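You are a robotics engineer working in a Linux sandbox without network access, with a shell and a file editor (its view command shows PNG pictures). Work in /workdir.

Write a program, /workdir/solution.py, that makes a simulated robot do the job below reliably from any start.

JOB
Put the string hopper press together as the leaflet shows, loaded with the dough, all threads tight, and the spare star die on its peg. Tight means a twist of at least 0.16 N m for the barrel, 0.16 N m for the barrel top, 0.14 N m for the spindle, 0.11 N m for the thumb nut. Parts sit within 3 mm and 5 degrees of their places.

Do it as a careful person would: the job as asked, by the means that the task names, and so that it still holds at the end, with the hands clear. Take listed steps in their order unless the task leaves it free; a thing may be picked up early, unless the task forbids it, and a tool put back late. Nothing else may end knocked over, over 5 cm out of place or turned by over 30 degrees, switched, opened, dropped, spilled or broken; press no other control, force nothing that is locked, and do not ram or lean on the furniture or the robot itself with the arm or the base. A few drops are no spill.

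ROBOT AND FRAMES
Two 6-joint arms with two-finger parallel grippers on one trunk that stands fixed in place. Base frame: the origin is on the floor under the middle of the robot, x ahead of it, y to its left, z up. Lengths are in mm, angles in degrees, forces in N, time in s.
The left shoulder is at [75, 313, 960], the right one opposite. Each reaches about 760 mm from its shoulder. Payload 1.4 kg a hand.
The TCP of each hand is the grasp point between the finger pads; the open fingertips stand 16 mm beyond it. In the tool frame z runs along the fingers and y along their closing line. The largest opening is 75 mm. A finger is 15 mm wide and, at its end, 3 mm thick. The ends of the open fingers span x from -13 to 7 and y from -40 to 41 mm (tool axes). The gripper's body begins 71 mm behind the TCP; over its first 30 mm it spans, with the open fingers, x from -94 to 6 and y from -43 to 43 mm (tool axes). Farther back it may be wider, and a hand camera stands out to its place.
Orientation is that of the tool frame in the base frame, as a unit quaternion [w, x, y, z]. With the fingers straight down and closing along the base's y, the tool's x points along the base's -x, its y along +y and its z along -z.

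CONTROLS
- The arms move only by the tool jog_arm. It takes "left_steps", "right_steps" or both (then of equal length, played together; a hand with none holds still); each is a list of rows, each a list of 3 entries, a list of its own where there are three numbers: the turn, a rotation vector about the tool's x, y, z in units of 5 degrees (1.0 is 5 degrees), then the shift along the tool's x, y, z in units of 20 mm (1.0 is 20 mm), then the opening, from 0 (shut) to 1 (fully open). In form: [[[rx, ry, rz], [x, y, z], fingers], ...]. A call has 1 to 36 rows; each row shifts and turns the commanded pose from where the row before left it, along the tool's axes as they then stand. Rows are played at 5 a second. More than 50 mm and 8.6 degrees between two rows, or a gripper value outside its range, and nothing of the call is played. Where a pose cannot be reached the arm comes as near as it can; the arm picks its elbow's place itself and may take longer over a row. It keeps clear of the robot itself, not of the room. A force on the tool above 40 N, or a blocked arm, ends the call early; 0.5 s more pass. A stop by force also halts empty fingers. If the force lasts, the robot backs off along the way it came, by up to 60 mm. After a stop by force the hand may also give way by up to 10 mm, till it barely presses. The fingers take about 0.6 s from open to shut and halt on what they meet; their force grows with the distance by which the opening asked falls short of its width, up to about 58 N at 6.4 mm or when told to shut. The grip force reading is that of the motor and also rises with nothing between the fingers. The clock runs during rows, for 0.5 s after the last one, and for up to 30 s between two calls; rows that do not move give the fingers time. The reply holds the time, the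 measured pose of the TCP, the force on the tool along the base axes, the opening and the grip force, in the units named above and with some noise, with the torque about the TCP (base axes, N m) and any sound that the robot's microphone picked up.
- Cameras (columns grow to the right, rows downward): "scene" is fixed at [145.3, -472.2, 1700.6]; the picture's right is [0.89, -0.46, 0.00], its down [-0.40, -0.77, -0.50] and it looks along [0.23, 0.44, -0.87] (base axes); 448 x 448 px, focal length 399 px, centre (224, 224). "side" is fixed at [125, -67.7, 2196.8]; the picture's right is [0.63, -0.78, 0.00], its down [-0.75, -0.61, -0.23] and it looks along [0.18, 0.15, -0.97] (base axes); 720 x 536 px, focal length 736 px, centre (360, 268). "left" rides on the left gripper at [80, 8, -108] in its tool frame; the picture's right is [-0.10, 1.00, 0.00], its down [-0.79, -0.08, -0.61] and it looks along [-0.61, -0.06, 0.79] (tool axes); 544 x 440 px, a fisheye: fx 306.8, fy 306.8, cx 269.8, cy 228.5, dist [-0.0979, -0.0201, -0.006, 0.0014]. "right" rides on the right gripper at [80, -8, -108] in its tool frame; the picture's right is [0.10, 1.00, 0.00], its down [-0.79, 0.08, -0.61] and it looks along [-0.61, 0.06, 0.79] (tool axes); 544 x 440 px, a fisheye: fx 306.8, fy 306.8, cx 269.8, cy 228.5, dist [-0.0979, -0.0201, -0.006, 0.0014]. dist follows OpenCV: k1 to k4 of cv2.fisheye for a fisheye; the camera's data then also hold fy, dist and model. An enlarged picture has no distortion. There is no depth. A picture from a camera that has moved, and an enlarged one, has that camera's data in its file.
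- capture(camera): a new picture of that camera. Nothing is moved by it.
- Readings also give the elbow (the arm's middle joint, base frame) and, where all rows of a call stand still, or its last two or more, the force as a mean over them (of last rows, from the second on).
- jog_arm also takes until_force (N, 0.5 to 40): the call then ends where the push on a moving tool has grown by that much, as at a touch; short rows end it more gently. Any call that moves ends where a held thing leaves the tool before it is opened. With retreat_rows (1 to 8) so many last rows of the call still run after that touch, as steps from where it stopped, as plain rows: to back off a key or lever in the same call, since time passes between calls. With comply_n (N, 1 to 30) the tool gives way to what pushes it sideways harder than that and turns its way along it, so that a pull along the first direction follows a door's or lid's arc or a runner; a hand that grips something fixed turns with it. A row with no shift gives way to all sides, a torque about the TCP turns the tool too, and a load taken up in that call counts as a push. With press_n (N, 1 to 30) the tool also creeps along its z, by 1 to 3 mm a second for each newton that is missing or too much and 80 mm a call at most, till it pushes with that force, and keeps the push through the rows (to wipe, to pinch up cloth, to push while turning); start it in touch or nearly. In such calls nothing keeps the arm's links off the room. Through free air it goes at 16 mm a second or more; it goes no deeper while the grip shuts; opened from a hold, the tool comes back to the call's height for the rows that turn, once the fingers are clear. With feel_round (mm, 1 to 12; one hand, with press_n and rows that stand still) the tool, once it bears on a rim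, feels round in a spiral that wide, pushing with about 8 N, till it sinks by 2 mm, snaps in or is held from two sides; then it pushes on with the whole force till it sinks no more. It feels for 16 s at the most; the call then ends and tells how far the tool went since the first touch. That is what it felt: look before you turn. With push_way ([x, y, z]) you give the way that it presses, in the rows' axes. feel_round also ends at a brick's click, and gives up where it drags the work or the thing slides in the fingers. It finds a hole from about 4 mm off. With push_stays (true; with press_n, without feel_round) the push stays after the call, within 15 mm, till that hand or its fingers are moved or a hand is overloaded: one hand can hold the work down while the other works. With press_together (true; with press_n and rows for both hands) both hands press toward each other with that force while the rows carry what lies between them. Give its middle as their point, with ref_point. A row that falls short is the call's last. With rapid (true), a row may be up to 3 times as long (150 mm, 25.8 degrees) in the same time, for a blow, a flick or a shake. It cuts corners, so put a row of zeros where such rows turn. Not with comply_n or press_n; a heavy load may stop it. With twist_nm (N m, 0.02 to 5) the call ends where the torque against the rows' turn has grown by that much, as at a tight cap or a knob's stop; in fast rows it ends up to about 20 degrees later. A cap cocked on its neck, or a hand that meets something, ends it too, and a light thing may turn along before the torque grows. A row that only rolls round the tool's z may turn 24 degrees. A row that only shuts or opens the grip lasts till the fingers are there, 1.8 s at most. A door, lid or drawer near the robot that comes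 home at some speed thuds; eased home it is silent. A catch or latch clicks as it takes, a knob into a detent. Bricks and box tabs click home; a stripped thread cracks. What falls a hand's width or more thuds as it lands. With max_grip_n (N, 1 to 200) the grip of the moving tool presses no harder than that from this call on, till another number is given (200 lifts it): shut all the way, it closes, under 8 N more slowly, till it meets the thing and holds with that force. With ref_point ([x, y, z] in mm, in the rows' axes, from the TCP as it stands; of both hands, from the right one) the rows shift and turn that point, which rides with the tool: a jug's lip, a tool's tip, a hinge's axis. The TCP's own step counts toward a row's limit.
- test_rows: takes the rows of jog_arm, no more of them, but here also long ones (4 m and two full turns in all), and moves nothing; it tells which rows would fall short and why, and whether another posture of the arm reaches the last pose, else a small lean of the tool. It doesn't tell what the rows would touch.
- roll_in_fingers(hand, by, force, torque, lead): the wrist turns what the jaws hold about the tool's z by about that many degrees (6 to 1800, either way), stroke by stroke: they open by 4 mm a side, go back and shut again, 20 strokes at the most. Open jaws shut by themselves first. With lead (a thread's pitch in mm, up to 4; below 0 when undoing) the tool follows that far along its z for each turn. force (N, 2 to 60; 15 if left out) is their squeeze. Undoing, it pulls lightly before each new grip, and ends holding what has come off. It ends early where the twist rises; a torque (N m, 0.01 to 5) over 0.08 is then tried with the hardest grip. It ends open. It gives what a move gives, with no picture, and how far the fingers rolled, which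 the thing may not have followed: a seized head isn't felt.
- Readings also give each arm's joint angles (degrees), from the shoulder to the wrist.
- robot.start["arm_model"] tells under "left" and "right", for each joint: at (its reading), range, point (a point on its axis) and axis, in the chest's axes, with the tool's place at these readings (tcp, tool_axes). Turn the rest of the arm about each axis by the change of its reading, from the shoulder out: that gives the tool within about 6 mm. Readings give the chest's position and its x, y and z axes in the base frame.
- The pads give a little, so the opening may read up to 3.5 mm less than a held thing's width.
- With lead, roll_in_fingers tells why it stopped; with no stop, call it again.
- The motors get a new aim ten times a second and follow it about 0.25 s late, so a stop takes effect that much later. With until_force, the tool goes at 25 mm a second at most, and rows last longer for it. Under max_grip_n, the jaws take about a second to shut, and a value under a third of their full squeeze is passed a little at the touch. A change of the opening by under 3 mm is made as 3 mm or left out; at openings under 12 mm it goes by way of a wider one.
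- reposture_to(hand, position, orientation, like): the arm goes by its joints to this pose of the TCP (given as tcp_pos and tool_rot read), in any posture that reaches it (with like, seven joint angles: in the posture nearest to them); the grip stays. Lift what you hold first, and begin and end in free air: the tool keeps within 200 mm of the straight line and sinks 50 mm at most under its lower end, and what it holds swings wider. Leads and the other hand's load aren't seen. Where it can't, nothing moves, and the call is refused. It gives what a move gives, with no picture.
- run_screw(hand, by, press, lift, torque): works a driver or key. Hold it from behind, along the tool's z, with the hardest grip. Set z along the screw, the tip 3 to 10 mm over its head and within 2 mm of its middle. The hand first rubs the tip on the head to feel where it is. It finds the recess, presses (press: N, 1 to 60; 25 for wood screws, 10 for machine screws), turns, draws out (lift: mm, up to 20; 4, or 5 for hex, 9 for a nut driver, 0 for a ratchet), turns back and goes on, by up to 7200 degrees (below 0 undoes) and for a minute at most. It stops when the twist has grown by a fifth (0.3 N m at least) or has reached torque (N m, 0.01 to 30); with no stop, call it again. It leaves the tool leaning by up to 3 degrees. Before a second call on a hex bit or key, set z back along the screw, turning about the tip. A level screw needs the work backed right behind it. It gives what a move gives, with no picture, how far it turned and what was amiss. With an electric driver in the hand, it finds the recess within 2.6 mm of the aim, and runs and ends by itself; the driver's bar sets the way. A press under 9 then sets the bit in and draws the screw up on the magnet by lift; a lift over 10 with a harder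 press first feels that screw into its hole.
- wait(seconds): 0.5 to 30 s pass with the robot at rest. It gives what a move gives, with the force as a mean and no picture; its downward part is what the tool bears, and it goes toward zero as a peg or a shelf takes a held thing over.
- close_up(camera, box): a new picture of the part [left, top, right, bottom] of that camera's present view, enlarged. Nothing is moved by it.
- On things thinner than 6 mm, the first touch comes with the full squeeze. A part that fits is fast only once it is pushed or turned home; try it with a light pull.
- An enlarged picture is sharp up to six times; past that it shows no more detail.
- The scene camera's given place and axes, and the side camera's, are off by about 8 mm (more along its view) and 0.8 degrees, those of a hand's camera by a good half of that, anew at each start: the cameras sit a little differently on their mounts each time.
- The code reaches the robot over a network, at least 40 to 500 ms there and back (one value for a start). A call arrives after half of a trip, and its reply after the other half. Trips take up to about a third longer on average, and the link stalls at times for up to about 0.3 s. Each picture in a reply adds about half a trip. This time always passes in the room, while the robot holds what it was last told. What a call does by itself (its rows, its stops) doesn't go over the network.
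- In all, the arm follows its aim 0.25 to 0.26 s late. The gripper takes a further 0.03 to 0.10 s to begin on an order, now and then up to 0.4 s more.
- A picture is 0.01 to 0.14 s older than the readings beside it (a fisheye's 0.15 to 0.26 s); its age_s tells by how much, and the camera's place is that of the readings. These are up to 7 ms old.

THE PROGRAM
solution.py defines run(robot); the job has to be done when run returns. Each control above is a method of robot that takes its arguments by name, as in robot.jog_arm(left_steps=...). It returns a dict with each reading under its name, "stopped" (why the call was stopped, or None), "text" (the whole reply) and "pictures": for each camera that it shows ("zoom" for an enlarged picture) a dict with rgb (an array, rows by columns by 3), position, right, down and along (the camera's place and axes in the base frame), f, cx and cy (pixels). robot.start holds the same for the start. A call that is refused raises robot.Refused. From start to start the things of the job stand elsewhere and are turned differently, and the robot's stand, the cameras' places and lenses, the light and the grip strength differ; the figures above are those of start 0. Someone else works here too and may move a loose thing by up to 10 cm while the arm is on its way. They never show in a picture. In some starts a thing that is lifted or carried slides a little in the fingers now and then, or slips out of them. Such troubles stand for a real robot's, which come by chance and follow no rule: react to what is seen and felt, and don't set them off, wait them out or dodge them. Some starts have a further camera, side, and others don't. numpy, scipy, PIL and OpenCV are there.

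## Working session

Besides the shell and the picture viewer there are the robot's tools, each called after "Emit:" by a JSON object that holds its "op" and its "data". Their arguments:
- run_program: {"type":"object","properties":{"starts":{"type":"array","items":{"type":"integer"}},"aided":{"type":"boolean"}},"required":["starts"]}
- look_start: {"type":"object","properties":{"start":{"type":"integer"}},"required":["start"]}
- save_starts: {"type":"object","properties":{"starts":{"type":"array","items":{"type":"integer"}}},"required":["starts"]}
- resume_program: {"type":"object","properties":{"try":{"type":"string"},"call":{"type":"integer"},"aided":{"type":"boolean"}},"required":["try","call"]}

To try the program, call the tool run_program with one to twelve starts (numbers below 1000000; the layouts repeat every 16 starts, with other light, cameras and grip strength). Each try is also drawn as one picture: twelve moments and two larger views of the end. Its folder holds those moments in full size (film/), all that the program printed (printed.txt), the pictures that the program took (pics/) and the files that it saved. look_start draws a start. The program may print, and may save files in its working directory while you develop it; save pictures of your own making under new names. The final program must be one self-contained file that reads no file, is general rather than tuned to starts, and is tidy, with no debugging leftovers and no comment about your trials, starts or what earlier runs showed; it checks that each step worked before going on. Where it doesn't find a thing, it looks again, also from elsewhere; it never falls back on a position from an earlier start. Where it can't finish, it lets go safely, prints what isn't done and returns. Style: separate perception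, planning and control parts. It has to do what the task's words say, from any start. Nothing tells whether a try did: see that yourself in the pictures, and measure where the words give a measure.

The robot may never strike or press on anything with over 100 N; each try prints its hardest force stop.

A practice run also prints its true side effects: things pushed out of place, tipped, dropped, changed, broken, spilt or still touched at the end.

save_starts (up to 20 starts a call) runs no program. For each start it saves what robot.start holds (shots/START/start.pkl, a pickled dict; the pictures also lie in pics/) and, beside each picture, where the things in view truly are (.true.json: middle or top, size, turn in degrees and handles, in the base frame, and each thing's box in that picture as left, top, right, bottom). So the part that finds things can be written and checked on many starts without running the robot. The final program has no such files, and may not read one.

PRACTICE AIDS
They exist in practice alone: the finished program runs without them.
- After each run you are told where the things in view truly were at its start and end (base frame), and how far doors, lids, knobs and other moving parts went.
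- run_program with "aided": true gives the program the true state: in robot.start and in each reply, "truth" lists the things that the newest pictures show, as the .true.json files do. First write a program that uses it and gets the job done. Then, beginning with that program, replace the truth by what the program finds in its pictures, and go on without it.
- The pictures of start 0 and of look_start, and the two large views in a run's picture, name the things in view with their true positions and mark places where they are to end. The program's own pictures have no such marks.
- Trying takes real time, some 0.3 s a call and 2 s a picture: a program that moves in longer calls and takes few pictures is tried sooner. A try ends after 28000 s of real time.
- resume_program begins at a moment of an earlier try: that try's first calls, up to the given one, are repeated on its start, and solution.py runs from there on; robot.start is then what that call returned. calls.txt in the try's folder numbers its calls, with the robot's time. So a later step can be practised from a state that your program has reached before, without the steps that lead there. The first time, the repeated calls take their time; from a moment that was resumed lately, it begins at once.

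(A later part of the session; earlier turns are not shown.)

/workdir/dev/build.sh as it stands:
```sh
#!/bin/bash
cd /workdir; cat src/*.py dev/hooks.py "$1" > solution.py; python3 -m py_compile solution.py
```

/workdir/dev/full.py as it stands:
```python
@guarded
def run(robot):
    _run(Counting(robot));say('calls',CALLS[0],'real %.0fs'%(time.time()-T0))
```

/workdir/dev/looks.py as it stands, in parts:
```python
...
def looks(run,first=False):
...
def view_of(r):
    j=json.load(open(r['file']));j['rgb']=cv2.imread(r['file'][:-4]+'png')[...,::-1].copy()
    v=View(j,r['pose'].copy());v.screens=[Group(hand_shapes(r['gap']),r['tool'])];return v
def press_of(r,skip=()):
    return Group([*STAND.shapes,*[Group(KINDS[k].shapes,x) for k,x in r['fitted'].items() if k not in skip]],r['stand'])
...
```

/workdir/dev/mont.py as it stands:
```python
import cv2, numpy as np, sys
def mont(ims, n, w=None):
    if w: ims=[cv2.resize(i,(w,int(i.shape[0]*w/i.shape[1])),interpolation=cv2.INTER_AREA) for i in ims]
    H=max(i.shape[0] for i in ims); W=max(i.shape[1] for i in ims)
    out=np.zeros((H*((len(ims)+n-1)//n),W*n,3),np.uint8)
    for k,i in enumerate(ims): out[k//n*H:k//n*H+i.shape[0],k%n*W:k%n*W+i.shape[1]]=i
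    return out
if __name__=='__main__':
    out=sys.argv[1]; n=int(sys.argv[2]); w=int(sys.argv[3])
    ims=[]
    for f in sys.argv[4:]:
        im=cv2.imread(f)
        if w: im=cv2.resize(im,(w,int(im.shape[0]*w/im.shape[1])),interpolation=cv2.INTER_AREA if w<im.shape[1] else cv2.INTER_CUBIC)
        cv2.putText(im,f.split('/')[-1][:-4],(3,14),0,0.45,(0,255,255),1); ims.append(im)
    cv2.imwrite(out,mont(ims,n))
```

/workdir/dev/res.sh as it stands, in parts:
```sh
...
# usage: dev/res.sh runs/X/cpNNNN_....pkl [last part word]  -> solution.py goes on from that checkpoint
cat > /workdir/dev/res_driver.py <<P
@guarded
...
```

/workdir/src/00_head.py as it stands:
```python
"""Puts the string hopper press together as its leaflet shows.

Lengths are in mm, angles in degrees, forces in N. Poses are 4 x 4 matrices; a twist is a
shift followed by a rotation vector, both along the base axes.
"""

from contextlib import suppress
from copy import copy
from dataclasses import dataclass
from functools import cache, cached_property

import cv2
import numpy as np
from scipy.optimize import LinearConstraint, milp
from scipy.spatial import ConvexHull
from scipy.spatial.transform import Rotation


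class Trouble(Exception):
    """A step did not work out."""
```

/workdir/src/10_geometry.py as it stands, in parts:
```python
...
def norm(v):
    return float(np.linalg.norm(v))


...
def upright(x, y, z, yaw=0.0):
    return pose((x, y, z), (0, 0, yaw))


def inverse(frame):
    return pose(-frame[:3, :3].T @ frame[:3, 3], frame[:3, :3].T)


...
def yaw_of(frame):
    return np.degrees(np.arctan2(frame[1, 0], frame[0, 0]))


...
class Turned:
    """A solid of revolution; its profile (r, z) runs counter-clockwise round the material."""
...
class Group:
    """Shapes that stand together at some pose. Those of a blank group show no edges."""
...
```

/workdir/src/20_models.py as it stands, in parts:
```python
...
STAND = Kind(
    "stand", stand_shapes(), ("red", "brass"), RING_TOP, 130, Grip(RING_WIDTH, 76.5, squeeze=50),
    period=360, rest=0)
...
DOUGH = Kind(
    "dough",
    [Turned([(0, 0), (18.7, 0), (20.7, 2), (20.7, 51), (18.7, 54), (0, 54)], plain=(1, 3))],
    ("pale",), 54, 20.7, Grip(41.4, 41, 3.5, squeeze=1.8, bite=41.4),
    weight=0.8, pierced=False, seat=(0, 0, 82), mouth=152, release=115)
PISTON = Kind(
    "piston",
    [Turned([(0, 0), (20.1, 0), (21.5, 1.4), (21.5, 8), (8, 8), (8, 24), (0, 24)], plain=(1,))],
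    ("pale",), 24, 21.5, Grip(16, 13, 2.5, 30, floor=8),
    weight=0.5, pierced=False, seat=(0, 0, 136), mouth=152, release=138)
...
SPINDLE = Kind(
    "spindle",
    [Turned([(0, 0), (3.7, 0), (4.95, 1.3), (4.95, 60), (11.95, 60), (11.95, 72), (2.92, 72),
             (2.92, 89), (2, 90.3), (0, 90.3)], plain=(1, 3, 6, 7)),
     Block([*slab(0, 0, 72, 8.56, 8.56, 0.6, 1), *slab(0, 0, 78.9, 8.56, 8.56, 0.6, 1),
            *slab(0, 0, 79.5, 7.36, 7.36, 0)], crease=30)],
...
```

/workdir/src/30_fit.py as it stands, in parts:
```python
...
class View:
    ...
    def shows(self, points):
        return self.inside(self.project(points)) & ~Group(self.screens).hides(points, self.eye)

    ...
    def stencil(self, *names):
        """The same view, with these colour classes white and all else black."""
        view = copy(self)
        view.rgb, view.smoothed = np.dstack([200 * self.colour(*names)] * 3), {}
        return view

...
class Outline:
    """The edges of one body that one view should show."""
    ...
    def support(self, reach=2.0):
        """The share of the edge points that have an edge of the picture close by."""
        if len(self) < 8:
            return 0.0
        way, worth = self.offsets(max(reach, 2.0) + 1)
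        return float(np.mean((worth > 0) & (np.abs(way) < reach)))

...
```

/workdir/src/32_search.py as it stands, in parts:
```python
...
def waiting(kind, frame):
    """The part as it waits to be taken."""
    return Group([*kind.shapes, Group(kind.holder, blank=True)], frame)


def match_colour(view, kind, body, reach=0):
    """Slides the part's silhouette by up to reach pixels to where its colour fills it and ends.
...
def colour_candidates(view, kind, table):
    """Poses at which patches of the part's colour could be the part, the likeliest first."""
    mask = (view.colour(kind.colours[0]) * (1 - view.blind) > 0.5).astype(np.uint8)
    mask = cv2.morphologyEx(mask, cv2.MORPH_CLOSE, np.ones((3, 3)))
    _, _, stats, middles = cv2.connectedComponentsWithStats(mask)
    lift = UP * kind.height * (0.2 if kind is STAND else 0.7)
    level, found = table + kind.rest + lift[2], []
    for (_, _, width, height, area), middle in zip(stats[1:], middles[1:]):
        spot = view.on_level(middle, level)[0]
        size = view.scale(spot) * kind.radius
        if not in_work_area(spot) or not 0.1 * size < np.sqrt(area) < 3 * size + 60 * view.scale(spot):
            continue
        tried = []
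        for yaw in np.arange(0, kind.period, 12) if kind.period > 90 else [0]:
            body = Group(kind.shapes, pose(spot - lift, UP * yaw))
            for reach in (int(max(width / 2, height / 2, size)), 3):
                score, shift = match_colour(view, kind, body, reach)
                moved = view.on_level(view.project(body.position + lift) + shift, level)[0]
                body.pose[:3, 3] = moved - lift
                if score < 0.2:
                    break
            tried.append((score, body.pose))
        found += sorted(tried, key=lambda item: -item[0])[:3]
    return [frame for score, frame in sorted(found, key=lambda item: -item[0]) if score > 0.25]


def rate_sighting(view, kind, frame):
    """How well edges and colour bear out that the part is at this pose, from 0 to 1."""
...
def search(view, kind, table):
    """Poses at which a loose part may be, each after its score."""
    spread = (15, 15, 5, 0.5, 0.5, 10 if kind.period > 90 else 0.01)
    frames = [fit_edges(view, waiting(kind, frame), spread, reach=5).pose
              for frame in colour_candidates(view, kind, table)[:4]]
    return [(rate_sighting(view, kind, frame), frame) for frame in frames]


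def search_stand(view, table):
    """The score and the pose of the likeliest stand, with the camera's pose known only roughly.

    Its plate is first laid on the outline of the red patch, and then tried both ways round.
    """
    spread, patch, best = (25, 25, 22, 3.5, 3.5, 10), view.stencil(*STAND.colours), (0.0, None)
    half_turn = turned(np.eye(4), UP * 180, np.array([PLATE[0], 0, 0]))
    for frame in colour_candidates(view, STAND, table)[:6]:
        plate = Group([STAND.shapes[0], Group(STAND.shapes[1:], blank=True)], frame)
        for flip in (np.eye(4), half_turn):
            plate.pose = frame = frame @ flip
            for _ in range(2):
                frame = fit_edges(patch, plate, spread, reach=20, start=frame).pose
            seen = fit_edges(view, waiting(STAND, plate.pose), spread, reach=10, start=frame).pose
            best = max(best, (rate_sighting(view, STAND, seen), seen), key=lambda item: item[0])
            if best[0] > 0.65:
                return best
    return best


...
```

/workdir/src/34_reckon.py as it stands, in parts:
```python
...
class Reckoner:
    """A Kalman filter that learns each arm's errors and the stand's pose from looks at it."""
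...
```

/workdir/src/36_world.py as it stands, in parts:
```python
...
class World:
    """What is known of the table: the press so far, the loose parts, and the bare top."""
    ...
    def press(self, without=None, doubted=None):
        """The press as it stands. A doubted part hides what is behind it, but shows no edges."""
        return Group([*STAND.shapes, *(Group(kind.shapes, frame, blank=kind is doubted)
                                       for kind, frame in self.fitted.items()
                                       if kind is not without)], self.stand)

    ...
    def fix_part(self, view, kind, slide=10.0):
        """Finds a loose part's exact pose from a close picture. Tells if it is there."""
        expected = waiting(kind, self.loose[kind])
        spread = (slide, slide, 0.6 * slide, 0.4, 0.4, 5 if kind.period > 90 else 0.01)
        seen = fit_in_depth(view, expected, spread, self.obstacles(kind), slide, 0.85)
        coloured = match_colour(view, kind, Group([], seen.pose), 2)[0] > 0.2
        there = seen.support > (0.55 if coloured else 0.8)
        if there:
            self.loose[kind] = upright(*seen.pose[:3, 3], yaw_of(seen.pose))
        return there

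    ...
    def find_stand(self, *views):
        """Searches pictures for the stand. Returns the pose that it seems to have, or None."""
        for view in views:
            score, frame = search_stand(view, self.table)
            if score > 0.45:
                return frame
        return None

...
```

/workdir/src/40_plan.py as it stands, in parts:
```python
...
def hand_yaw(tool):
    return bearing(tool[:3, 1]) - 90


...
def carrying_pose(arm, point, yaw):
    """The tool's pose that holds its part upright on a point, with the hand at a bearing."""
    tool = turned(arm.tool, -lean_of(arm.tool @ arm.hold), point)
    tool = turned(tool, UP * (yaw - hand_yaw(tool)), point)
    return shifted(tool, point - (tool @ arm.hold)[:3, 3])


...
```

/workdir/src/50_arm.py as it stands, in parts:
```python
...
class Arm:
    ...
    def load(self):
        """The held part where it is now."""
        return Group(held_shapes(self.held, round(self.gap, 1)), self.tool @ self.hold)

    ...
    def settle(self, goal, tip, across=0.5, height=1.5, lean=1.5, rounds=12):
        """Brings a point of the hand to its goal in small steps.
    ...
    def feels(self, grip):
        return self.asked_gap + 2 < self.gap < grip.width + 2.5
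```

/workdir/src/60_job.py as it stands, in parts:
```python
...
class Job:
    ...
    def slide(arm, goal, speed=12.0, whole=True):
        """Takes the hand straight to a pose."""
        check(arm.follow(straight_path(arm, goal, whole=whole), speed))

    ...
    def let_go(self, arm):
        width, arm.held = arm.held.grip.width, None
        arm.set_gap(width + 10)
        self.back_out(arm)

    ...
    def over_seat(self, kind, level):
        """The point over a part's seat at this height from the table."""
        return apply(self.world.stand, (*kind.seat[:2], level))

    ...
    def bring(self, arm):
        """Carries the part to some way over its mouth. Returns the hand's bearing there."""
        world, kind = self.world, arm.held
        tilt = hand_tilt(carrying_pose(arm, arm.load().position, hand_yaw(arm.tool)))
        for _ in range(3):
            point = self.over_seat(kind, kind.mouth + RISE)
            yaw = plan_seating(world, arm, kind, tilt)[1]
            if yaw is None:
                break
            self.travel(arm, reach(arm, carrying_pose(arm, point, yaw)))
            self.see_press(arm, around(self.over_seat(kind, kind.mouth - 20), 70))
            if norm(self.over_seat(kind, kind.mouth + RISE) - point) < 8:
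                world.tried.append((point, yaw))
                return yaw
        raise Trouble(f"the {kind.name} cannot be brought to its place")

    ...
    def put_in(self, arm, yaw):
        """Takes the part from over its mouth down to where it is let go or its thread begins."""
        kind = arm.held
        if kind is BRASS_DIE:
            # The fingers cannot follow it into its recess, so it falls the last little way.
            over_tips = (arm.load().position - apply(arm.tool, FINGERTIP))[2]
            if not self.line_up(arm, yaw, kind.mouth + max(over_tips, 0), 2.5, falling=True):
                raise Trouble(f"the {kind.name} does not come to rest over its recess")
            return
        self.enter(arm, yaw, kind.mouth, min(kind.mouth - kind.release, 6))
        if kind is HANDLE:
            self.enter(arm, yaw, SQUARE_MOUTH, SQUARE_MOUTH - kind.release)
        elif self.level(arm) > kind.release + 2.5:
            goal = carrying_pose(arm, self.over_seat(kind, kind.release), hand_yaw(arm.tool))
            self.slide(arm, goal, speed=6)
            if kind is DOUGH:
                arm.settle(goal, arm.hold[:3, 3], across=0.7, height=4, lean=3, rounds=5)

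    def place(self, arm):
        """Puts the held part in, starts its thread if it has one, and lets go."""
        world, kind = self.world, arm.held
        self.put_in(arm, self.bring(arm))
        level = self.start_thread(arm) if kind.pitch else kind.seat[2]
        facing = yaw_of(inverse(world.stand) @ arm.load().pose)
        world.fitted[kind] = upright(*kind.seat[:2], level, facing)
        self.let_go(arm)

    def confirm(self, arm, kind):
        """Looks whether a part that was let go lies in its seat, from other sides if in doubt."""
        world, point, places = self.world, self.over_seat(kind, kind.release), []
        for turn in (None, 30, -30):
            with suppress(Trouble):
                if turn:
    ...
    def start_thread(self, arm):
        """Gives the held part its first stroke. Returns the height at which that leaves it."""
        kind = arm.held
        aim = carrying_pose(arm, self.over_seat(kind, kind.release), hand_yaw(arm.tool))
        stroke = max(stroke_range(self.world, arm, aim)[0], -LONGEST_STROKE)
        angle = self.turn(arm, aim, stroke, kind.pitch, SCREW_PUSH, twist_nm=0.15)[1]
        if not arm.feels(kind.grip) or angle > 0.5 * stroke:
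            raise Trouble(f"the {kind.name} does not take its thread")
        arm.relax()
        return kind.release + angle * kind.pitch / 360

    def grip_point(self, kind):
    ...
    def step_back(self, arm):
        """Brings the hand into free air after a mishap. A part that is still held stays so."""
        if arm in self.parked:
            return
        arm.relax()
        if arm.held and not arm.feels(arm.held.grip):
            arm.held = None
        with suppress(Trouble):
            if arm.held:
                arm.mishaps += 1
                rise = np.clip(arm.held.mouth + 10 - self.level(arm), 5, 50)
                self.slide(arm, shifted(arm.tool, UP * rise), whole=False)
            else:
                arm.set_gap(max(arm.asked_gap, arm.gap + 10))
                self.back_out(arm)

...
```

```bash
cd /workdir/runs/054_start24; awk -F'[][]' '$2>=396 && $2<=408' dev.log | grep -v "TEXT reposture\|fit_hold" | cut -c1-150;  python3 ../../dev/mont.py /tmp/m.png 3 500 v0398.jpg v0399.jpg v0404.jpg
```

```text
[396] r relax<travel t700 tip [ 408.7 -128.7  751.1] lag [-0.01  0.04 -0.08  0.12  0.   -0.  ] mv [ 0.01 -0.04  0.08 -0.12 -0.    0.  ] gap 15.2 30.5 
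[397] r follow<travel t706 tip [437.5  49.7 912.4] lag [ 0.36  0.07  1.35 -1.26  0.52  0.41] mv [ 18.27  14.73 -64.56  46.42   9.61  29.4 ] gap 15.0 3
[398] fit fix_hand sup 0.11 d [ 0.19  0.04  0.34 -0.02 -0.02  0.  ] sd [0.44 0.3  0.46 0.16 0.17 0.25]
[398] fit fix_hand sup 0.13 d [ 0.27  0.07  0.3   0.02  0.02 -1.16] sd [0.49 0.29 0.52 0.18 0.19 1.28]
[398] fit fix_hand sup 0.22 d [ 0.44 28.92  0.1   0.12  0.08 -0.19] sd [0.29 0.47 0.52 0.15 0.11 0.39]
[398] fit fix_hand sup 0.16 d [ 8.65  4.12 -0.09  0.02 -0.02 -1.99] sd [0.37 0.29 0.58 0.17 0.16 0.33]
[398] fit fix_hand sup 0.12 d [-1.71 15.36  0.1  -0.01  0.03 -1.  ] sd [0.45 0.49 0.63 0.14 0.18 0.58]
[398] fit fix_hand sup 0.15 d [ 1.26  8.8  -0.09  0.02  0.04 -0.95] sd [0.33 0.35 0.57 0.14 0.13 0.4 ]
[398] fit fix_hand sup 0.11 d [ 8.71 -1.93  0.05 -0.05 -0.04 -1.54] sd [0.49 0.35 0.65 0.18 0.18 1.82]
[399] fit search_stand sup 1.00 d [ 0.17  0.54  0.18 -0.47  0.22 -0.02] sd [0.42 0.47 0.94 1.55 0.81 0.47]
[399] fit search_stand sup 1.00 d [ 0.17  0.54  0.19 -0.5   0.23 -0.02] sd [0.42 0.47 0.94 1.54 0.8  0.47]
[399] fit search_stand sup 0.66 d [-0.03 -0.21  1.75 -0.03 -0.16 -0.22] sd [0.39 0.52 0.76 0.39 0.36 0.34]
[399] fit search_stand sup 0.78 d [ 0.02  0.03 -0.22  0.23 -0.08 -0.01] sd [0.39 0.51 1.43 1.41 0.73 0.44]
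[399] fit search_stand sup 0.78 d [ 0.02  0.04 -0.25  0.26 -0.1  -0.02] sd [0.39 0.51 1.42 1.39 0.73 0.44]
[399] fit search_stand sup 0.48 d [-0.33 -0.76  1.74 -0.02 -0.25 -0.07] sd [0.35 0.5  0.77 0.44 0.32 0.35]
[399] fit search_stand sup 0.78 d [ 0.1   1.27  0.2  -0.11  0.09 -0.05] sd [0.4  0.51 1.43 1.42 0.73 0.44]
[399] fit search_stand sup 0.78 d [ 0.09  1.27  0.2  -0.11  0.09 -0.05] sd [0.39 0.51 1.43 1.42 0.73 0.44]
[399] fit search_stand sup 0.48 d [-0.27  0.59  1.76  0.05 -0.25 -0.2 ] sd [0.36 0.51 0.77 0.45 0.34 0.36]
[399] fit search_stand sup 1.00 d [-0.03 -0.04  0.1  -0.42  0.16  0.05] sd [0.42 0.47 0.93 1.53 0.8  0.47]
[399] fit search_stand sup 1.00 d [-0.03 -0.04  0.1  -0.42  0.17  0.05] sd [0.42 0.47 0.94 1.53 0.8  0.47]
[399] fit search_stand sup 0.67 d [-0.23 -0.76  1.64  0.1  -0.26 -0.16] sd [0.39 0.51 0.75 0.39 0.36 0.34]
[399] fit search_stand sup 1.00 d [-0.68  6.05  0.16 -0.41  0.25 11.96] sd [0.42 0.47 0.94 1.54 0.8  0.47]
[399] fit search_stand sup 1.00 d [-0.69  6.05  0.16 -0.41  0.23 11.95] sd [0.42 0.47 0.94 1.54 0.81 0.47]
[399] fit search_stand sup 0.66 d [-0.89  5.31  1.72 -0.06 -0.16 11.76] sd [0.39 0.52 0.76 0.39 0.36 0.35]
[399] fit search_stand sup 0.78 d [ 0.04  0.02 -0.14  0.18 -0.06  0.01] sd [0.39 0.52 1.43 1.41 0.73 0.44]
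[399] fit search_stand sup 0.78 d [ 0.04  0.01 -0.15  0.19 -0.06  0.02] sd [0.39 0.51 1.42 1.37 0.72 0.44]
[399] fit search_stand sup 0.51 d [-0.24 -0.81  1.82  0.05 -0.12  0.02] sd [0.36 0.51 0.79 0.44 0.33 0.36]
[399] fit search_stand sup 0.39 d [ 0.97  2.63  2.55  1.07  0.16 -0.41] sd [18.76  6.   13.32  2.11  3.41  1.49]
[399] fit search_stand sup 0.39 d [ 1.31  2.68  2.68  0.62  0.12 -0.34] sd [18.78  6.   13.32  1.97  3.41  1.49]
[399] fit search_stand sup 0.47 d [-5.81  2.47  5.09  1.7   0.67  0.33] sd [5.31 1.52 2.83 0.99 0.98 1.08]
[399] fit search_stand sup 0.34 d [-0.27  0.17 -0.18  0.7   0.07  0.08] sd [19.05  6.24 13.69  2.01  3.35  1.57]
[399] fit search_stand sup 0.34 d [-0.25  0.18 -0.21  0.7   0.09  0.08] sd [19.04  6.24 13.69  2.01  3.35  1.57]
[399] fit search_stand sup 0.50 d [ 1.4   2.38 -0.61 -0.11 -0.54  0.18] sd [5.56 1.64 2.77 0.92 0.81 1.  ]
[399] fit search_stand sup 0.29 d [ 1.97  4.96  0.3  -1.04  0.38  2.45] sd [17.8   5.72 12.1   2.33  3.15  4.23]
[399] fit search_stand sup 0.29 d [ 2.39  5.3  -0.19 -1.22  0.42  2.75] sd [17.8   5.71 12.11  2.34  3.15  4.25]
[399] fit search_stand sup 0.42 d [ 6.86 10.81 -6.12 -0.53 -0.16  3.08] sd [5.52 1.61 3.05 1.28 1.13 1.92]
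[399] fit search_stand sup 0.22 d [ 0.55  1.76 -0.87 -0.81  0.06  3.24] sd [18.28  6.97 12.32  2.07  3.21  3.92]
[399] fit search_stand sup 0.22 d [ 1.12  2.39 -1.63 -1.15  0.22  3.03] sd [18.17  6.96 12.17  2.09  3.19  3.74]
[399] fit search_stand sup 0.45 d [ 3.88  4.93 -2.99 -0.28 -0.92  0.8 ] sd [6.79 2.08 3.48 1.02 0.82 1.84]
[399] fit search_stand sup 0.37 d [  6.61  -1.84   5.23  -0.49   0.51 -11.95] sd [18.77  5.97 13.32  2.16  3.41  1.47]
[399] fit search_stand sup 0.37 d [  6.65  -1.84   5.29  -0.52   0.51 -11.97] sd [18.77  5.97 13.32  2.29  3.41  1.46]
[399] fit search_stand sup 0.47 d [-11.46  -5.48  12.68   1.29   1.16 -11.17] sd [4.63 1.35 2.49 1.13 1.08 1.17]
[399] fit search_stand sup 0.34 d [-0.39  0.16 -0.3   0.51  0.06  0.05] sd [19.04  6.23 13.67  1.95  3.34  1.55]
[399] fit search_stand sup 0.34 d [-0.42  0.15 -0.36  0.56  0.06  0.04] sd [19.05  6.24 13.67  1.96  3.35  1.56]
[399] fit search_stand sup 0.49 d [ 2.58  2.46 -1.35  0.42 -0.98 -0.25] sd [5.53 1.66 2.78 0.93 0.77 0.99]
[399] fit fix_hand sup 0.22 d [ 0.57  0.14  0.07  0.   -0.05  0.01] sd [0.65 0.68 0.82 0.2  0.2  0.24]
[399] fit fix_hand sup 0.29 d [ 2.55  4.98  0.08  0.01 -0.02 -0.24] sd [0.55 0.82 0.86 0.22 0.21 0.6 ]
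[399] fit fix_hand sup 0.45 d [16.6  25.26  0.46  0.07 -0.04 -3.26] sd [0.4  0.78 0.81 0.22 0.21 0.49]
[399] fit fix_hand sup 0.43 d [17.07  9.57  0.29  0.05 -0.02 -1.27] sd [0.4  0.58 0.81 0.22 0.2  0.42]
[399] fit fix_hand sup 0.29 d [-16.67  -5.84  -0.08  -0.01   0.03  -0.69] sd [0.56 0.62 0.74 0.21 0.2  0.89]
[399] fit fix_hand sup 0.39 d [15.39 -3.38  0.25  0.01 -0.01  2.2 ] sd [0.4  0.69 0.76 0.22 0.21 0.47]
[399] fit fix_hand sup 0.29 d [-18.87   1.33  -0.22   0.04   0.02  -0.06] sd [0.59 0.76 0.82 0.21 0.21 0.95]
[399] TROUBLE bring piston the stand is not to be seen ([430.0, 37.0, 906.0], [894.0, 918.0], -106.0, 1)
[399] TROUBLE place piston the stand is not to be seen ([430.0, 37.0, 906.0], [894.0, 918.0], -106.0, 1)
[399] TROUBLE fit piston the stand is not to be seen ([430.0, 37.0, 906.0], [894.0, 918.0], -106.0, 1)
[400] r relax<step_back t712 tip [436.5  48.7 911. ] lag [ 0.   -0.15  0.01 -0.31  0.   -0.01] mv [-0.    0.15 -0.02  0.3  -0.    0.01] gap 15.0 30.3 
[401] r follow<slide t714 tip [435.   47.2 912.7] lag [ 0.02  0.22 -0.74  0.19  0.03  0.03] mv [-0.02  0.5  -1.5   1.61 -0.03 -0.02] gap 15.0 30.3 f [
[401] WATCH step_back piston  off [-11. -49.] z 175 yaw -127 tilt 1 stand [439.  85.] 21 
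[402] r relax<travel t716 tip [433.7  45.6 912.7] lag [ 0.04 -0.09  0.22 -0.68  0.   -0.04] mv [-0.04  0.09 -0.22  0.68 -0.    0.04] gap 15.0 30.5 f [
[403] r follow<travel t717 tip [434.3  49.6 902.3] lag [ 0.31  0.43 -0.12 -0.39  0.44  0.22] mv [ 0.55 -0.37  3.14 -3.38  0.88  0.45] gap 15.0 30.1 f 
[404] fit fix_hand sup 0.12 d [-0.05  0.68  0.22  0.07  0.    0.  ] sd [0.48 0.31 0.53 0.16 0.17 0.25]
[404] fit fix_hand sup 0.12 d [-0.3   0.63  0.09  0.01 -0.03  0.18] sd [0.49 0.31 0.58 0.2  0.19 1.62]
[404] fit fix_hand sup 0.26 d [-0.87 28.19  0.16 -0.01 -0.1   0.61] sd [0.28 0.41 0.51 0.15 0.11 0.37]
[404] fit fix_hand sup 0.16 d [ 9.04  6.68  0.09 -0.03 -0.06 -1.31] sd [0.33 0.29 0.52 0.15 0.14 0.31]
[404] fit fix_hand sup 0.12 d [ 8.83  5.23  0.08  0.02 -0.01 -0.44] sd [0.43 0.34 0.58 0.18 0.16 0.8 ]
[404] fit fix_hand sup 0.15 d [ 9.07  7.47  0.18  0.01 -0.03 -0.29] sd [0.44 0.33 0.56 0.16 0.18 0.5 ]
[404] fit fix_hand sup 0.12 d [ 8.64  7.01 -0.06  0.   -0.02  0.05] sd [0.46 0.35 0.58 0.16 0.19 0.92]
[405] fit search_stand sup 1.00 d [ 1.28  1.27 -1.25 -0.54  0.42 -0.04] sd [0.4  0.46 0.89 1.54 0.71 0.41]
[405] fit search_stand sup 1.00 d [ 1.28  1.27 -1.24 -0.56  0.42 -0.03] sd [0.4  0.46 0.89 1.54 0.71 0.41]
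[405] fit search_stand sup 0.71 d [ 1.05  0.6   0.22 -0.03 -0.01 -0.26] sd [0.37 0.48 0.7  0.36 0.34 0.33]
[405] fit search_stand sup 0.79 d [-0.04  0.06 -0.27  0.36 -0.13 -0.01] sd [0.36 0.47 1.33 1.33 0.63 0.37]
[405] fit search_stand sup 0.79 d [-0.05  0.07 -0.29  0.38 -0.14 -0.01] sd [0.36 0.47 1.33 1.33 0.63 0.37]
[405] fit search_stand sup 0.48 d [-0.22 -0.75  2.08 -0.37  0.1  -0.02] sd [0.35 0.46 0.72 0.47 0.32 0.35]
[405] fit search_stand sup 0.79 d [-0.13  1.23 -1.11 -0.04  0.23 -0.07] sd [0.37 0.47 1.33 1.35 0.64 0.37]
[405] fit search_stand sup 0.79 d [-0.12  1.22 -1.09 -0.06  0.25 -0.06] sd [0.37 0.46 1.32 1.32 0.63 0.37]
[405] fit search_stand sup 0.49 d [-0.34  0.39  1.33 -0.88  0.45 -0.09] sd [0.35 0.47 0.72 0.46 0.32 0.36]
[405] fit search_stand sup 1.00 d [ 0.03 -0.07  0.07 -0.5   0.19  0.03] sd [0.4  0.46 0.89 1.54 0.71 0.41]
[405] fit search_stand sup 1.00 d [ 0.03 -0.07  0.07 -0.51  0.2   0.03] sd [0.4  0.46 0.89 1.54 0.71 0.41]
[405] fit search_stand sup 0.71 d [-0.21 -0.75  1.57  0.04 -0.25 -0.2 ] sd [0.37 0.48 0.7  0.36 0.34 0.33]
[405] fit search_stand sup 1.00 d [ 0.44  6.65 -1.26 -0.46  0.44 11.95] sd [0.4  0.46 0.9  1.55 0.72 0.41]
[405] fit search_stand sup 1.00 d [ 0.44  6.65 -1.25 -0.49  0.45 11.95] sd [0.4  0.46 0.9  1.55 0.72 0.41]
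[405] fit search_stand sup 0.71 d [ 0.23  5.96  0.25 -0.05 -0.03 11.7 ] sd [0.37 0.49 0.7  0.36 0.34 0.34]
[405] fit search_stand sup 0.79 d [-0.03  0.05 -0.26  0.36 -0.11  0.01] sd [0.36 0.47 1.33 1.34 0.63 0.37]
[405] fit search_stand sup 0.79 d [-0.03  0.04 -0.24  0.34 -0.1   0.01] sd [0.36 0.46 1.33 1.33 0.63 0.37]
[405] fit search_stand sup 0.49 d [-0.23 -0.87  2.37 -0.57  0.2   0.04] sd [0.35 0.46 0.73 0.48 0.32 0.36]
[405] fit search_stand sup 0.33 d [-0.87  1.05 -0.43  0.28 -0.11 -0.25] sd [19.13  8.21 13.14  2.55  3.33  3.51]
[405] fit search_stand sup 0.33 d [-0.82  1.47 -0.49  0.22 -0.1  -0.36] sd [19.13  8.35 13.12  2.64  3.34  3.83]
[405] fit search_stand sup 0.47 d [ 5.62  4.89 -6.56 -1.31 -0.73  1.28] sd [6.45 1.86 3.43 0.97 0.98 1.24]
[405] fit search_stand sup 0.30 d [ 0.17 -0.38  0.16  0.3  -0.12  0.43] sd [19.4   7.51 13.52  2.64  3.28  3.81]
[405] fit search_stand sup 0.28 d [ 0.18 -0.41  0.19  0.36 -0.14  0.5 ] sd [19.4   7.49 13.52  2.64  3.29  3.85]
[405] fit search_stand sup 0.44 d [ 0.42  2.87 -0.08  1.31 -1.    2.85] sd [6.23 1.73 2.91 1.04 0.86 1.15]
[405] fit search_stand sup 0.39 d [ 2.98 -1.31  3.45  0.41  0.13 -0.32] sd [18.99  5.91 13.17  2.86  3.41  1.47]
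[405] fit search_stand sup 0.42 d [ 2.59 -1.38  3.44  0.72  0.12 -0.32] sd [18.97  5.91 13.17  2.82  3.41  1.47]
[405] fit search_stand sup 0.49 d [-16.21  -5.33  12.37   1.94   0.93   0.01] sd [4.03 1.14 2.15 1.1  1.12 1.09]
[405] fit search_stand sup 0.36 d [ 0.52  0.16 -0.22  0.02  0.1   0.  ] sd [19.24  6.14 13.5   1.94  3.34  1.5 ]
[405] fit search_stand sup 0.34 d [ 0.83  0.24 -0.14 -0.38  0.08  0.04] sd [19.26  6.14 13.51  2.16  3.34  1.52]
[405] fit search_stand sup 0.51 d [ 5.17  2.92 -1.77 -0.21 -1.1  -0.33] sd [5.48 1.61 2.58 0.99 0.85 1.01]
[405] fit search_stand sup 0.25 d [ 2.26  5.24 -1.04 -1.81  0.53  4.72] sd [18.14  5.6  12.06  2.28  3.18  4.37]
[405] fit search_stand sup 0.25 d [ 2.25  5.12 -0.99 -1.77  0.51  4.69] sd [18.12  5.61 12.05  2.29  3.17  4.39]
[405] fit search_stand sup 0.46 d [12.29 11.35 -9.6  -0.23 -0.5   4.23] sd [5.59 1.78 3.01 1.33 1.48 2.02]
[405] fit search_stand sup 0.45 d [  4.58  16.18 -17.03   1.27   6.41   3.3 ] sd [18.73  4.6  10.49  1.45  1.22  2.65]
[405] fit search_stand sup 0.45 d [  4.62  16.23 -17.08   1.26   6.41   3.33] sd [18.74  4.61 10.5   1.45  1.22  2.67]
[405] fit search_stand sup 0.48 d [  7.57  19.86 -19.75   0.27   2.87   4.92] sd [6.86 1.73 3.48 1.25 0.7  1.07]
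[405] fit fix_hand sup 0.23 d [-0.14  0.74  0.14  0.05  0.   -0.01] sd [0.66 0.63 0.83 0.2  0.21 0.23]
[405] fit fix_hand sup 0.97 d [ 0.11  0.08  0.05 -0.03 -0.   -0.02] sd [0.26 0.34 0.51 0.17 0.16 0.25]
[405] fit fix_hand sup 0.97 d [ 7.87 47.28  0.21 -0.03 -0.   12.25] sd [0.26 0.34 0.51 0.17 0.16 0.25]
[405] TROUBLE bring piston the piston cannot be brought to its place ([428.0, 37.0, 897.0], [885.0, 909.0], -106.0, 1)
[405] TROUBLE place piston the piston cannot be brought to its place ([428.0, 37.0, 897.0], [885.0, 909.0], -106.0, 1)
[405] TROUBLE fit piston the piston cannot be brought to its place ([428.0, 37.0, 897.0], [885.0, 909.0], -106.0, 1)
[406] r relax<step_back t723 tip [435.   48.8 901.7] lag [ 0.14 -0.05  0.01 -0.02  0.07  0.07] mv [-0.14  0.05 -0.01  0.02 -0.07 -0.07] gap 15.0 31.0 
[407] r follow<slide t725 tip [434.   47.5 906.5] lag [ 0.03  0.26 -0.41 -0.03 -0.    0.03] mv [-0.02  0.31 -1.71  1.78  0.   -0.03] gap 15.0 31.1 f [
[407] WATCH step_back piston  off [-12. -49.] z 169 yaw -127 tilt 1 stand [439.  85.] 21 
[408] r relax<travel t726 tip [433.9  47.3 906.5] lag [ 0.01  0.11 -0.19  0.1  -0.    0.  ] mv [-0.01 -0.11  0.19 -0.1   0.   -0.  ] gap 15.0 30.3 f [
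```

View /tmp/m.png

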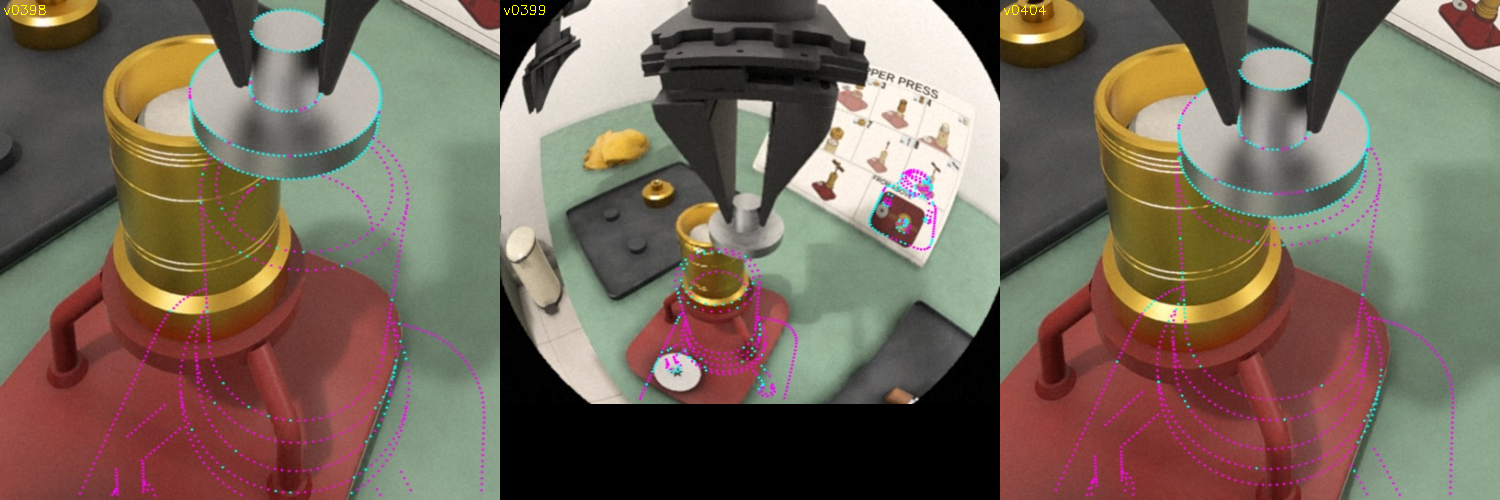

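```bash
cd /workdir; cat > /tmp/e.py <<'E'
import sys
sys.path.insert(0,'/workdir/dev'); from ed import *
sub('src/60_job.py','''            goal = carrying_pose(arm, self.over_seat(kind, kind.release), hand_yaw(arm.tool))
            self.slide(arm, goal, speed=6)
            if kind is DOUGH:
                arm.settle(goal, arm.hold[:3, 3], across=0.7, height=4, lean=3, rounds=5)
''','''            point = self.over_seat(kind, kind.release)
            self.slide(arm, carrying_pose(arm, point, hand_yaw(arm.tool)), speed=6)
''')
sub('src/20_models.py','release=115','release=125')
sub('src/00_head.py','import dataclass','import dataclass, replace')
sub('src/32_search.py','def search_stand(view, table):','def search_stand(view, kind, table):')
sub('src/32_search.py','''view.stencil(*STAND.colours), (0.0, None)''','''view.stencil(*kind.colours), (0.0, None)''')
sub('src/32_search.py','''colour_candidates(view, STAND, table)[:6]:
        plate = Group([STAND.shapes[0], Group(STAND.shapes[1:], blank=True)], frame)''','''colour_candidates(view, kind, table)[:6]:
        plate = Group([kind.shapes[0], Group(kind.shapes[1:], blank=True)], frame)''')
sub('src/32_search.py','waiting(STAND, plate.pose)','waiting(kind, plate.pose)')
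sub('src/32_search.py','rate_sighting(view, STAND, seen)','rate_sighting(view, kind, seen)')
sub('src/32_search.py','(0.2 if kind is STAND else 0.7)','(0.2 if kind.name == STAND.name else 0.7)')
sub('src/36_world.py','''        for view in views:
            score, frame = search_stand(view, self.table)''','''        for view in views:
            score, frame = search_stand(view, replace(STAND, shapes=self.press().shapes), self.table)''')
E
python3 /tmp/e.py; cd dev; cat src 2>/dev/null; cat > t20.py <<'E'
from looks import *
R=looks('054_start24')
for n in (399,405):
    r=R[n];v=view_of(r);v.screens.append(Group(PISTON.shapes,r['tool']@r['hold']))
    for k in (STAND,replace(STAND,shapes=press_of(r).shapes)):
        s,f=search_stand(v,k,720.8);print(n,s,f[:3,3],yaw_of(f))
E
python3 t20.py
cat > t21.py <<'E'
from looks import *
whole=replace(SPINDLE,patch=());shaft=replace(SPINDLE,patch=(Turned([(0,22),(5,22),(5,58),(0,58)]),))
for run in sys.argv[1:]:
    R=looks(run);w=World(Reckoner({}))
    for n,r in R.items():
        if r['f']>320 or n==0 or 'file' not in r or 'spindle' in r['fitted'] or r['held'] or 'spindle' not in r['truth']: continue
        v=view_of(r);T=np.array(r['truth']['spindle']['centre'])
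        if norm(T-v.eye)>520 or not v.shows(T[None])[0]: continue
        out=[]
        for s,f in search(v,SPINDLE,r['stand'][2,3]):
            b=waiting(SPINDLE,f);e=norm(f[:2,3]-T[:2])
            out.append('%s%.2f(s%.2f c%.2f w%.2f h%.2f)'%('*' if e<32 else ' ',s,Outline(v,b,v.screens).support(1.2),match_colour(v,SPINDLE,b,1)[0],match_colour(v,whole,b,1)[0],Outline(v,Group(SPINDLE.holder,f),v.screens).support(1.2)))
        print(run[-2:],n,'%d'%norm(T-v.eye),*out[:3])
E
python3 t21.py 054_start27 054_start20 054_start24 051_start25 050_start17 | head -50
```

```text
399 0.442410601583939 [445.25  99.05 722.51] 23.802239306559546
399 0.7932565250295274 [445.34  99.09 722.48] 23.74944830102559
405 0.48693288456309924 [443.97  98.87 720.84] 23.697768120727822
405 0.7737177530806567 [443.93  98.8  721.06] 23.73824614965999
27 6 508  0.29(s0.49 c0.59 w0.44 h0.19) *0.45(s0.88 c0.51 w0.48 h0.62)  0.00(s0.00 c0.52 w0.32 h0.37)
27 31 309  0.17(s0.51 c0.34 w0.19 h0.19)  0.07(s0.30 c0.24 w0.19 h0.36)  0.08(s0.34 c0.25 w0.17 h0.45)
27 50 372  0.29(s0.56 c0.52 w0.54 h0.00)  0.09(s0.20 c0.46 w0.25 h0.12)  0.12(s0.34 c0.36 w0.28 h0.14)
27 53 362 *0.41(s0.70 c0.59 w0.42 h0.39)  0.19(s0.40 c0.48 w0.26 h0.43)  0.20(s0.50 c0.40 w0.36 h0.09)
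27 56 388 *0.32(s0.63 c0.51 w0.35 h0.59)  0.22(s0.45 c0.48 w0.26 h0.14)  0.18(s0.39 c0.46 w0.46 h0.19)
27 59 336 *0.57(s0.80 c0.72 w0.58 h0.66) *0.56(s0.78 c0.72 w0.58 h0.59)  0.23(s0.43 c0.53 w0.50 h0.23)
27 402 364 *0.39(s0.60 c0.64 w0.45 h0.32)  0.16(s0.30 c0.51 w0.31 h0.00)  0.19(s0.43 c0.45 w0.36 h0.29)
27 405 390 *0.39(s0.65 c0.60 w0.40 h0.52)  0.19(s0.38 c0.49 w0.28 h0.15)  0.19(s0.40 c0.47 w0.32 h0.38)
27 408 339 *0.54(s0.78 c0.69 w0.56 h0.53) *0.54(s0.78 c0.69 w0.56 h0.53)  0.22(s0.43 c0.51 w0.46 h0.23)
27 411 406 *0.33(s0.54 c0.62 w0.47 h0.63)  0.14(s0.32 c0.43 w0.33 h0.45)  0.14(s0.32 c0.44 w0.39 h0.22)
27 414 401  0.27(s0.69 c0.39 w0.39 h0.00)  0.04(s0.11 c0.34 w0.41 h0.30)
27 442 364 *0.43(s0.72 c0.60 w0.44 h0.46) *0.42(s0.70 c0.60 w0.44 h0.50)  0.22(s0.47 c0.46 w0.28 h0.00)
27 445 389 *0.35(s0.59 c0.59 w0.40 h0.52)  0.21(s0.41 c0.51 w0.29 h0.15)  0.15(s0.32 c0.48 w0.32 h0.33)
27 448 339 *0.55(s0.78 c0.71 w0.55 h0.59)  0.23(s0.47 c0.49 w0.48 h0.37)  0.15(s0.35 c0.44 w0.30 h0.15)
27 451 406 *0.31(s0.57 c0.55 w0.39 h0.70)  0.14(s0.32 c0.45 w0.37 h0.22)  0.19(s0.45 c0.42 w0.39 h0.26)
27 454 401  0.25(s0.53 c0.46 w0.47 h0.00)  0.08(s0.26 c0.31 w0.39 h0.22)
27 482 364 *0.42(s0.67 c0.63 w0.46 h0.57)  0.13(s0.25 c0.51 w0.30 h0.00)  0.19(s0.43 c0.44 w0.36 h0.32)
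27 485 390 *0.33(s0.61 c0.55 w0.37 h0.44)  0.14(s0.30 c0.47 w0.30 h0.35)  0.27(s0.64 c0.43 w0.39 h0.42)
27 488 337 *0.52(s0.73 c0.71 w0.58 h0.68) *0.53(s0.75 c0.71 w0.58 h0.68)  0.28(s0.55 c0.51 w0.46 h0.14)
27 491 406 *0.39(s0.63 c0.62 w0.46 h0.56) *0.48(s0.83 c0.58 w0.44 h0.67)  0.14(s0.30 c0.47 w0.40 h0.10)
27 494 403  0.19(s0.44 c0.43 w0.43 h0.00)  0.10(s0.32 c0.30 w0.37 h0.38)
20 34 341  0.31(s0.38 c0.82 w0.83 h0.00)  0.32(s0.71 c0.45 w0.44 h0.50)
20 53 398  0.26(s0.40 c0.65 w0.39 h0.21)  0.23(s0.47 c0.49 w0.31 h0.40)  0.23(s0.49 c0.47 w0.30 h0.44)
20 56 337 *0.67(s0.88 c0.76 w0.64 h0.83) *0.68(s0.90 c0.76 w0.64 h0.86)  0.24(s0.51 c0.47 w0.24 h0.48)
20 59 356 *0.58(s0.81 c0.71 w0.54 h0.71)  0.00(s0.00 c0.85 w0.85 h0.00)  0.29(s0.57 c0.50 w0.27 h0.41)
20 62 326 *0.64(s0.82 c0.78 w0.70 h0.77) *0.66(s0.84 c0.78 w0.70 h0.77)  0.34(s0.60 c0.57 w0.52 h0.66)
20 65 367 *0.65(s0.90 c0.72 w0.56 h0.68) *0.67(s0.92 c0.72 w0.56 h0.68)  0.37(s0.69 c0.53 w0.29 h0.14)
24 6 468  0.00(s0.00 c0.76 w0.17 h0.25)  0.27(s0.42 c0.65 w0.41 h0.03)  0.18(s0.40 c0.46 w0.35 h0.18)
24 53 351 *0.45(s0.83 c0.54 w0.40 h0.57)  0.17(s0.38 c0.45 w0.29 h0.38)  0.15(s0.33 c0.46 w0.43 h0.32)
24 56 370  0.00(s0.00 c0.64 w0.30 h0.19) *0.35(s0.58 c0.60 w0.42 h0.33)  0.13(s0.25 c0.51 w0.34 h0.21)
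24 59 332 *0.53(s0.87 c0.61 w0.46 h0.57)  0.00(s0.00 c0.53 w0.27 h0.42)  0.21(s0.42 c0.51 w0.42 h0.24)
24 384 351 *0.53(s0.85 c0.63 w0.47 h0.61)  0.16(s0.30 c0.53 w0.34 h0.22)  0.21(s0.47 c0.44 w0.31 h0.15)
25 6 435  0.21(s0.44 c0.49 w0.34 h0.03)  0.11(s0.36 c0.31 w0.20 h0.09)  0.11(s0.36 c0.31 w0.20 h0.33)
25 22 497  0.33(s0.62 c0.53 w0.36 h0.30)  0.19(s0.38 c0.51 w0.39 h0.11)  0.30(s0.64 c0.47 w0.25 h0.10)
25 79 350 *0.46(s0.80 c0.58 w0.38 h0.68)  0.24(s0.50 c0.49 w0.28 h0.25)  0.21(s0.43 c0.49 w0.28 h0.25)
25 87 334 *0.58(s0.85 c0.69 w0.53 h0.75)  0.00(s0.00 c0.56 w0.14 h0.00)  0.25(s0.53 c0.47 w0.43 h0.14)
```

```bash
cd /workdir; cat > /tmp/e.py <<'E'
import sys
sys.path.insert(0,'/workdir/dev'); from ed import *
sub('src/36_world.py','''        coloured = match_colour(view, kind, Group([], seen.pose), 2)[0] > 0.2
''','''        # From close by, the spindle's polished collar mirrors its surroundings.
        coloured = kind is SPINDLE or match_colour(view, kind, Group([], seen.pose), 2)[0] > 0.2
''')
sub('src/60_job.py','''        world, kind = self.world, arm.held
        self.put_in(arm, self.bring(arm))
        level = self.start_thread(arm) if kind.pitch else kind.seat[2]
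        facing = yaw_of(inverse(world.stand) @ arm.load().pose)
        world.fitted[kind] = upright(*kind.seat[:2], level, facing)
        self.let_go(arm)
''','''        self.put_in(arm, self.bring(arm))
        self.count_in(arm, self.start_thread(arm) if arm.held.pitch else 0.0)
        self.let_go(arm)

    def count_in(self, arm, advance=0.0):
        """Counts the held part as in its seat, or as this far down its thread."""
        kind = arm.held
        level = kind.release - advance if kind.pitch else kind.seat[2]
        facing = yaw_of(inverse(self.world.stand) @ arm.load().pose)
        self.world.fitted[kind] = upright(*kind.seat[:2], level, facing)
''')
sub('src/60_job.py','''Returns the height at which that leaves it."""''','''Returns how far down that takes it."""''')
sub('src/60_job.py','''        return kind.release + angle * kind.pitch / 360
''','''        return -angle * kind.pitch / 360
''')
sub('src/60_job.py','''        if arm.held and not arm.feels(arm.held.grip):
            arm.held = None
''','''        if arm.held and not arm.feels(arm.held.grip):
            if norm((arm.load().position - self.over_seat(arm.held, 0))[:2]) < 15:
                self.count_in(arm)      # it may have fallen in, which the next attempt checks
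            arm.held = None
''')
E
python3 /tmp/e.py; dev/build.sh dev/full.py
```

```text
(no output)
```

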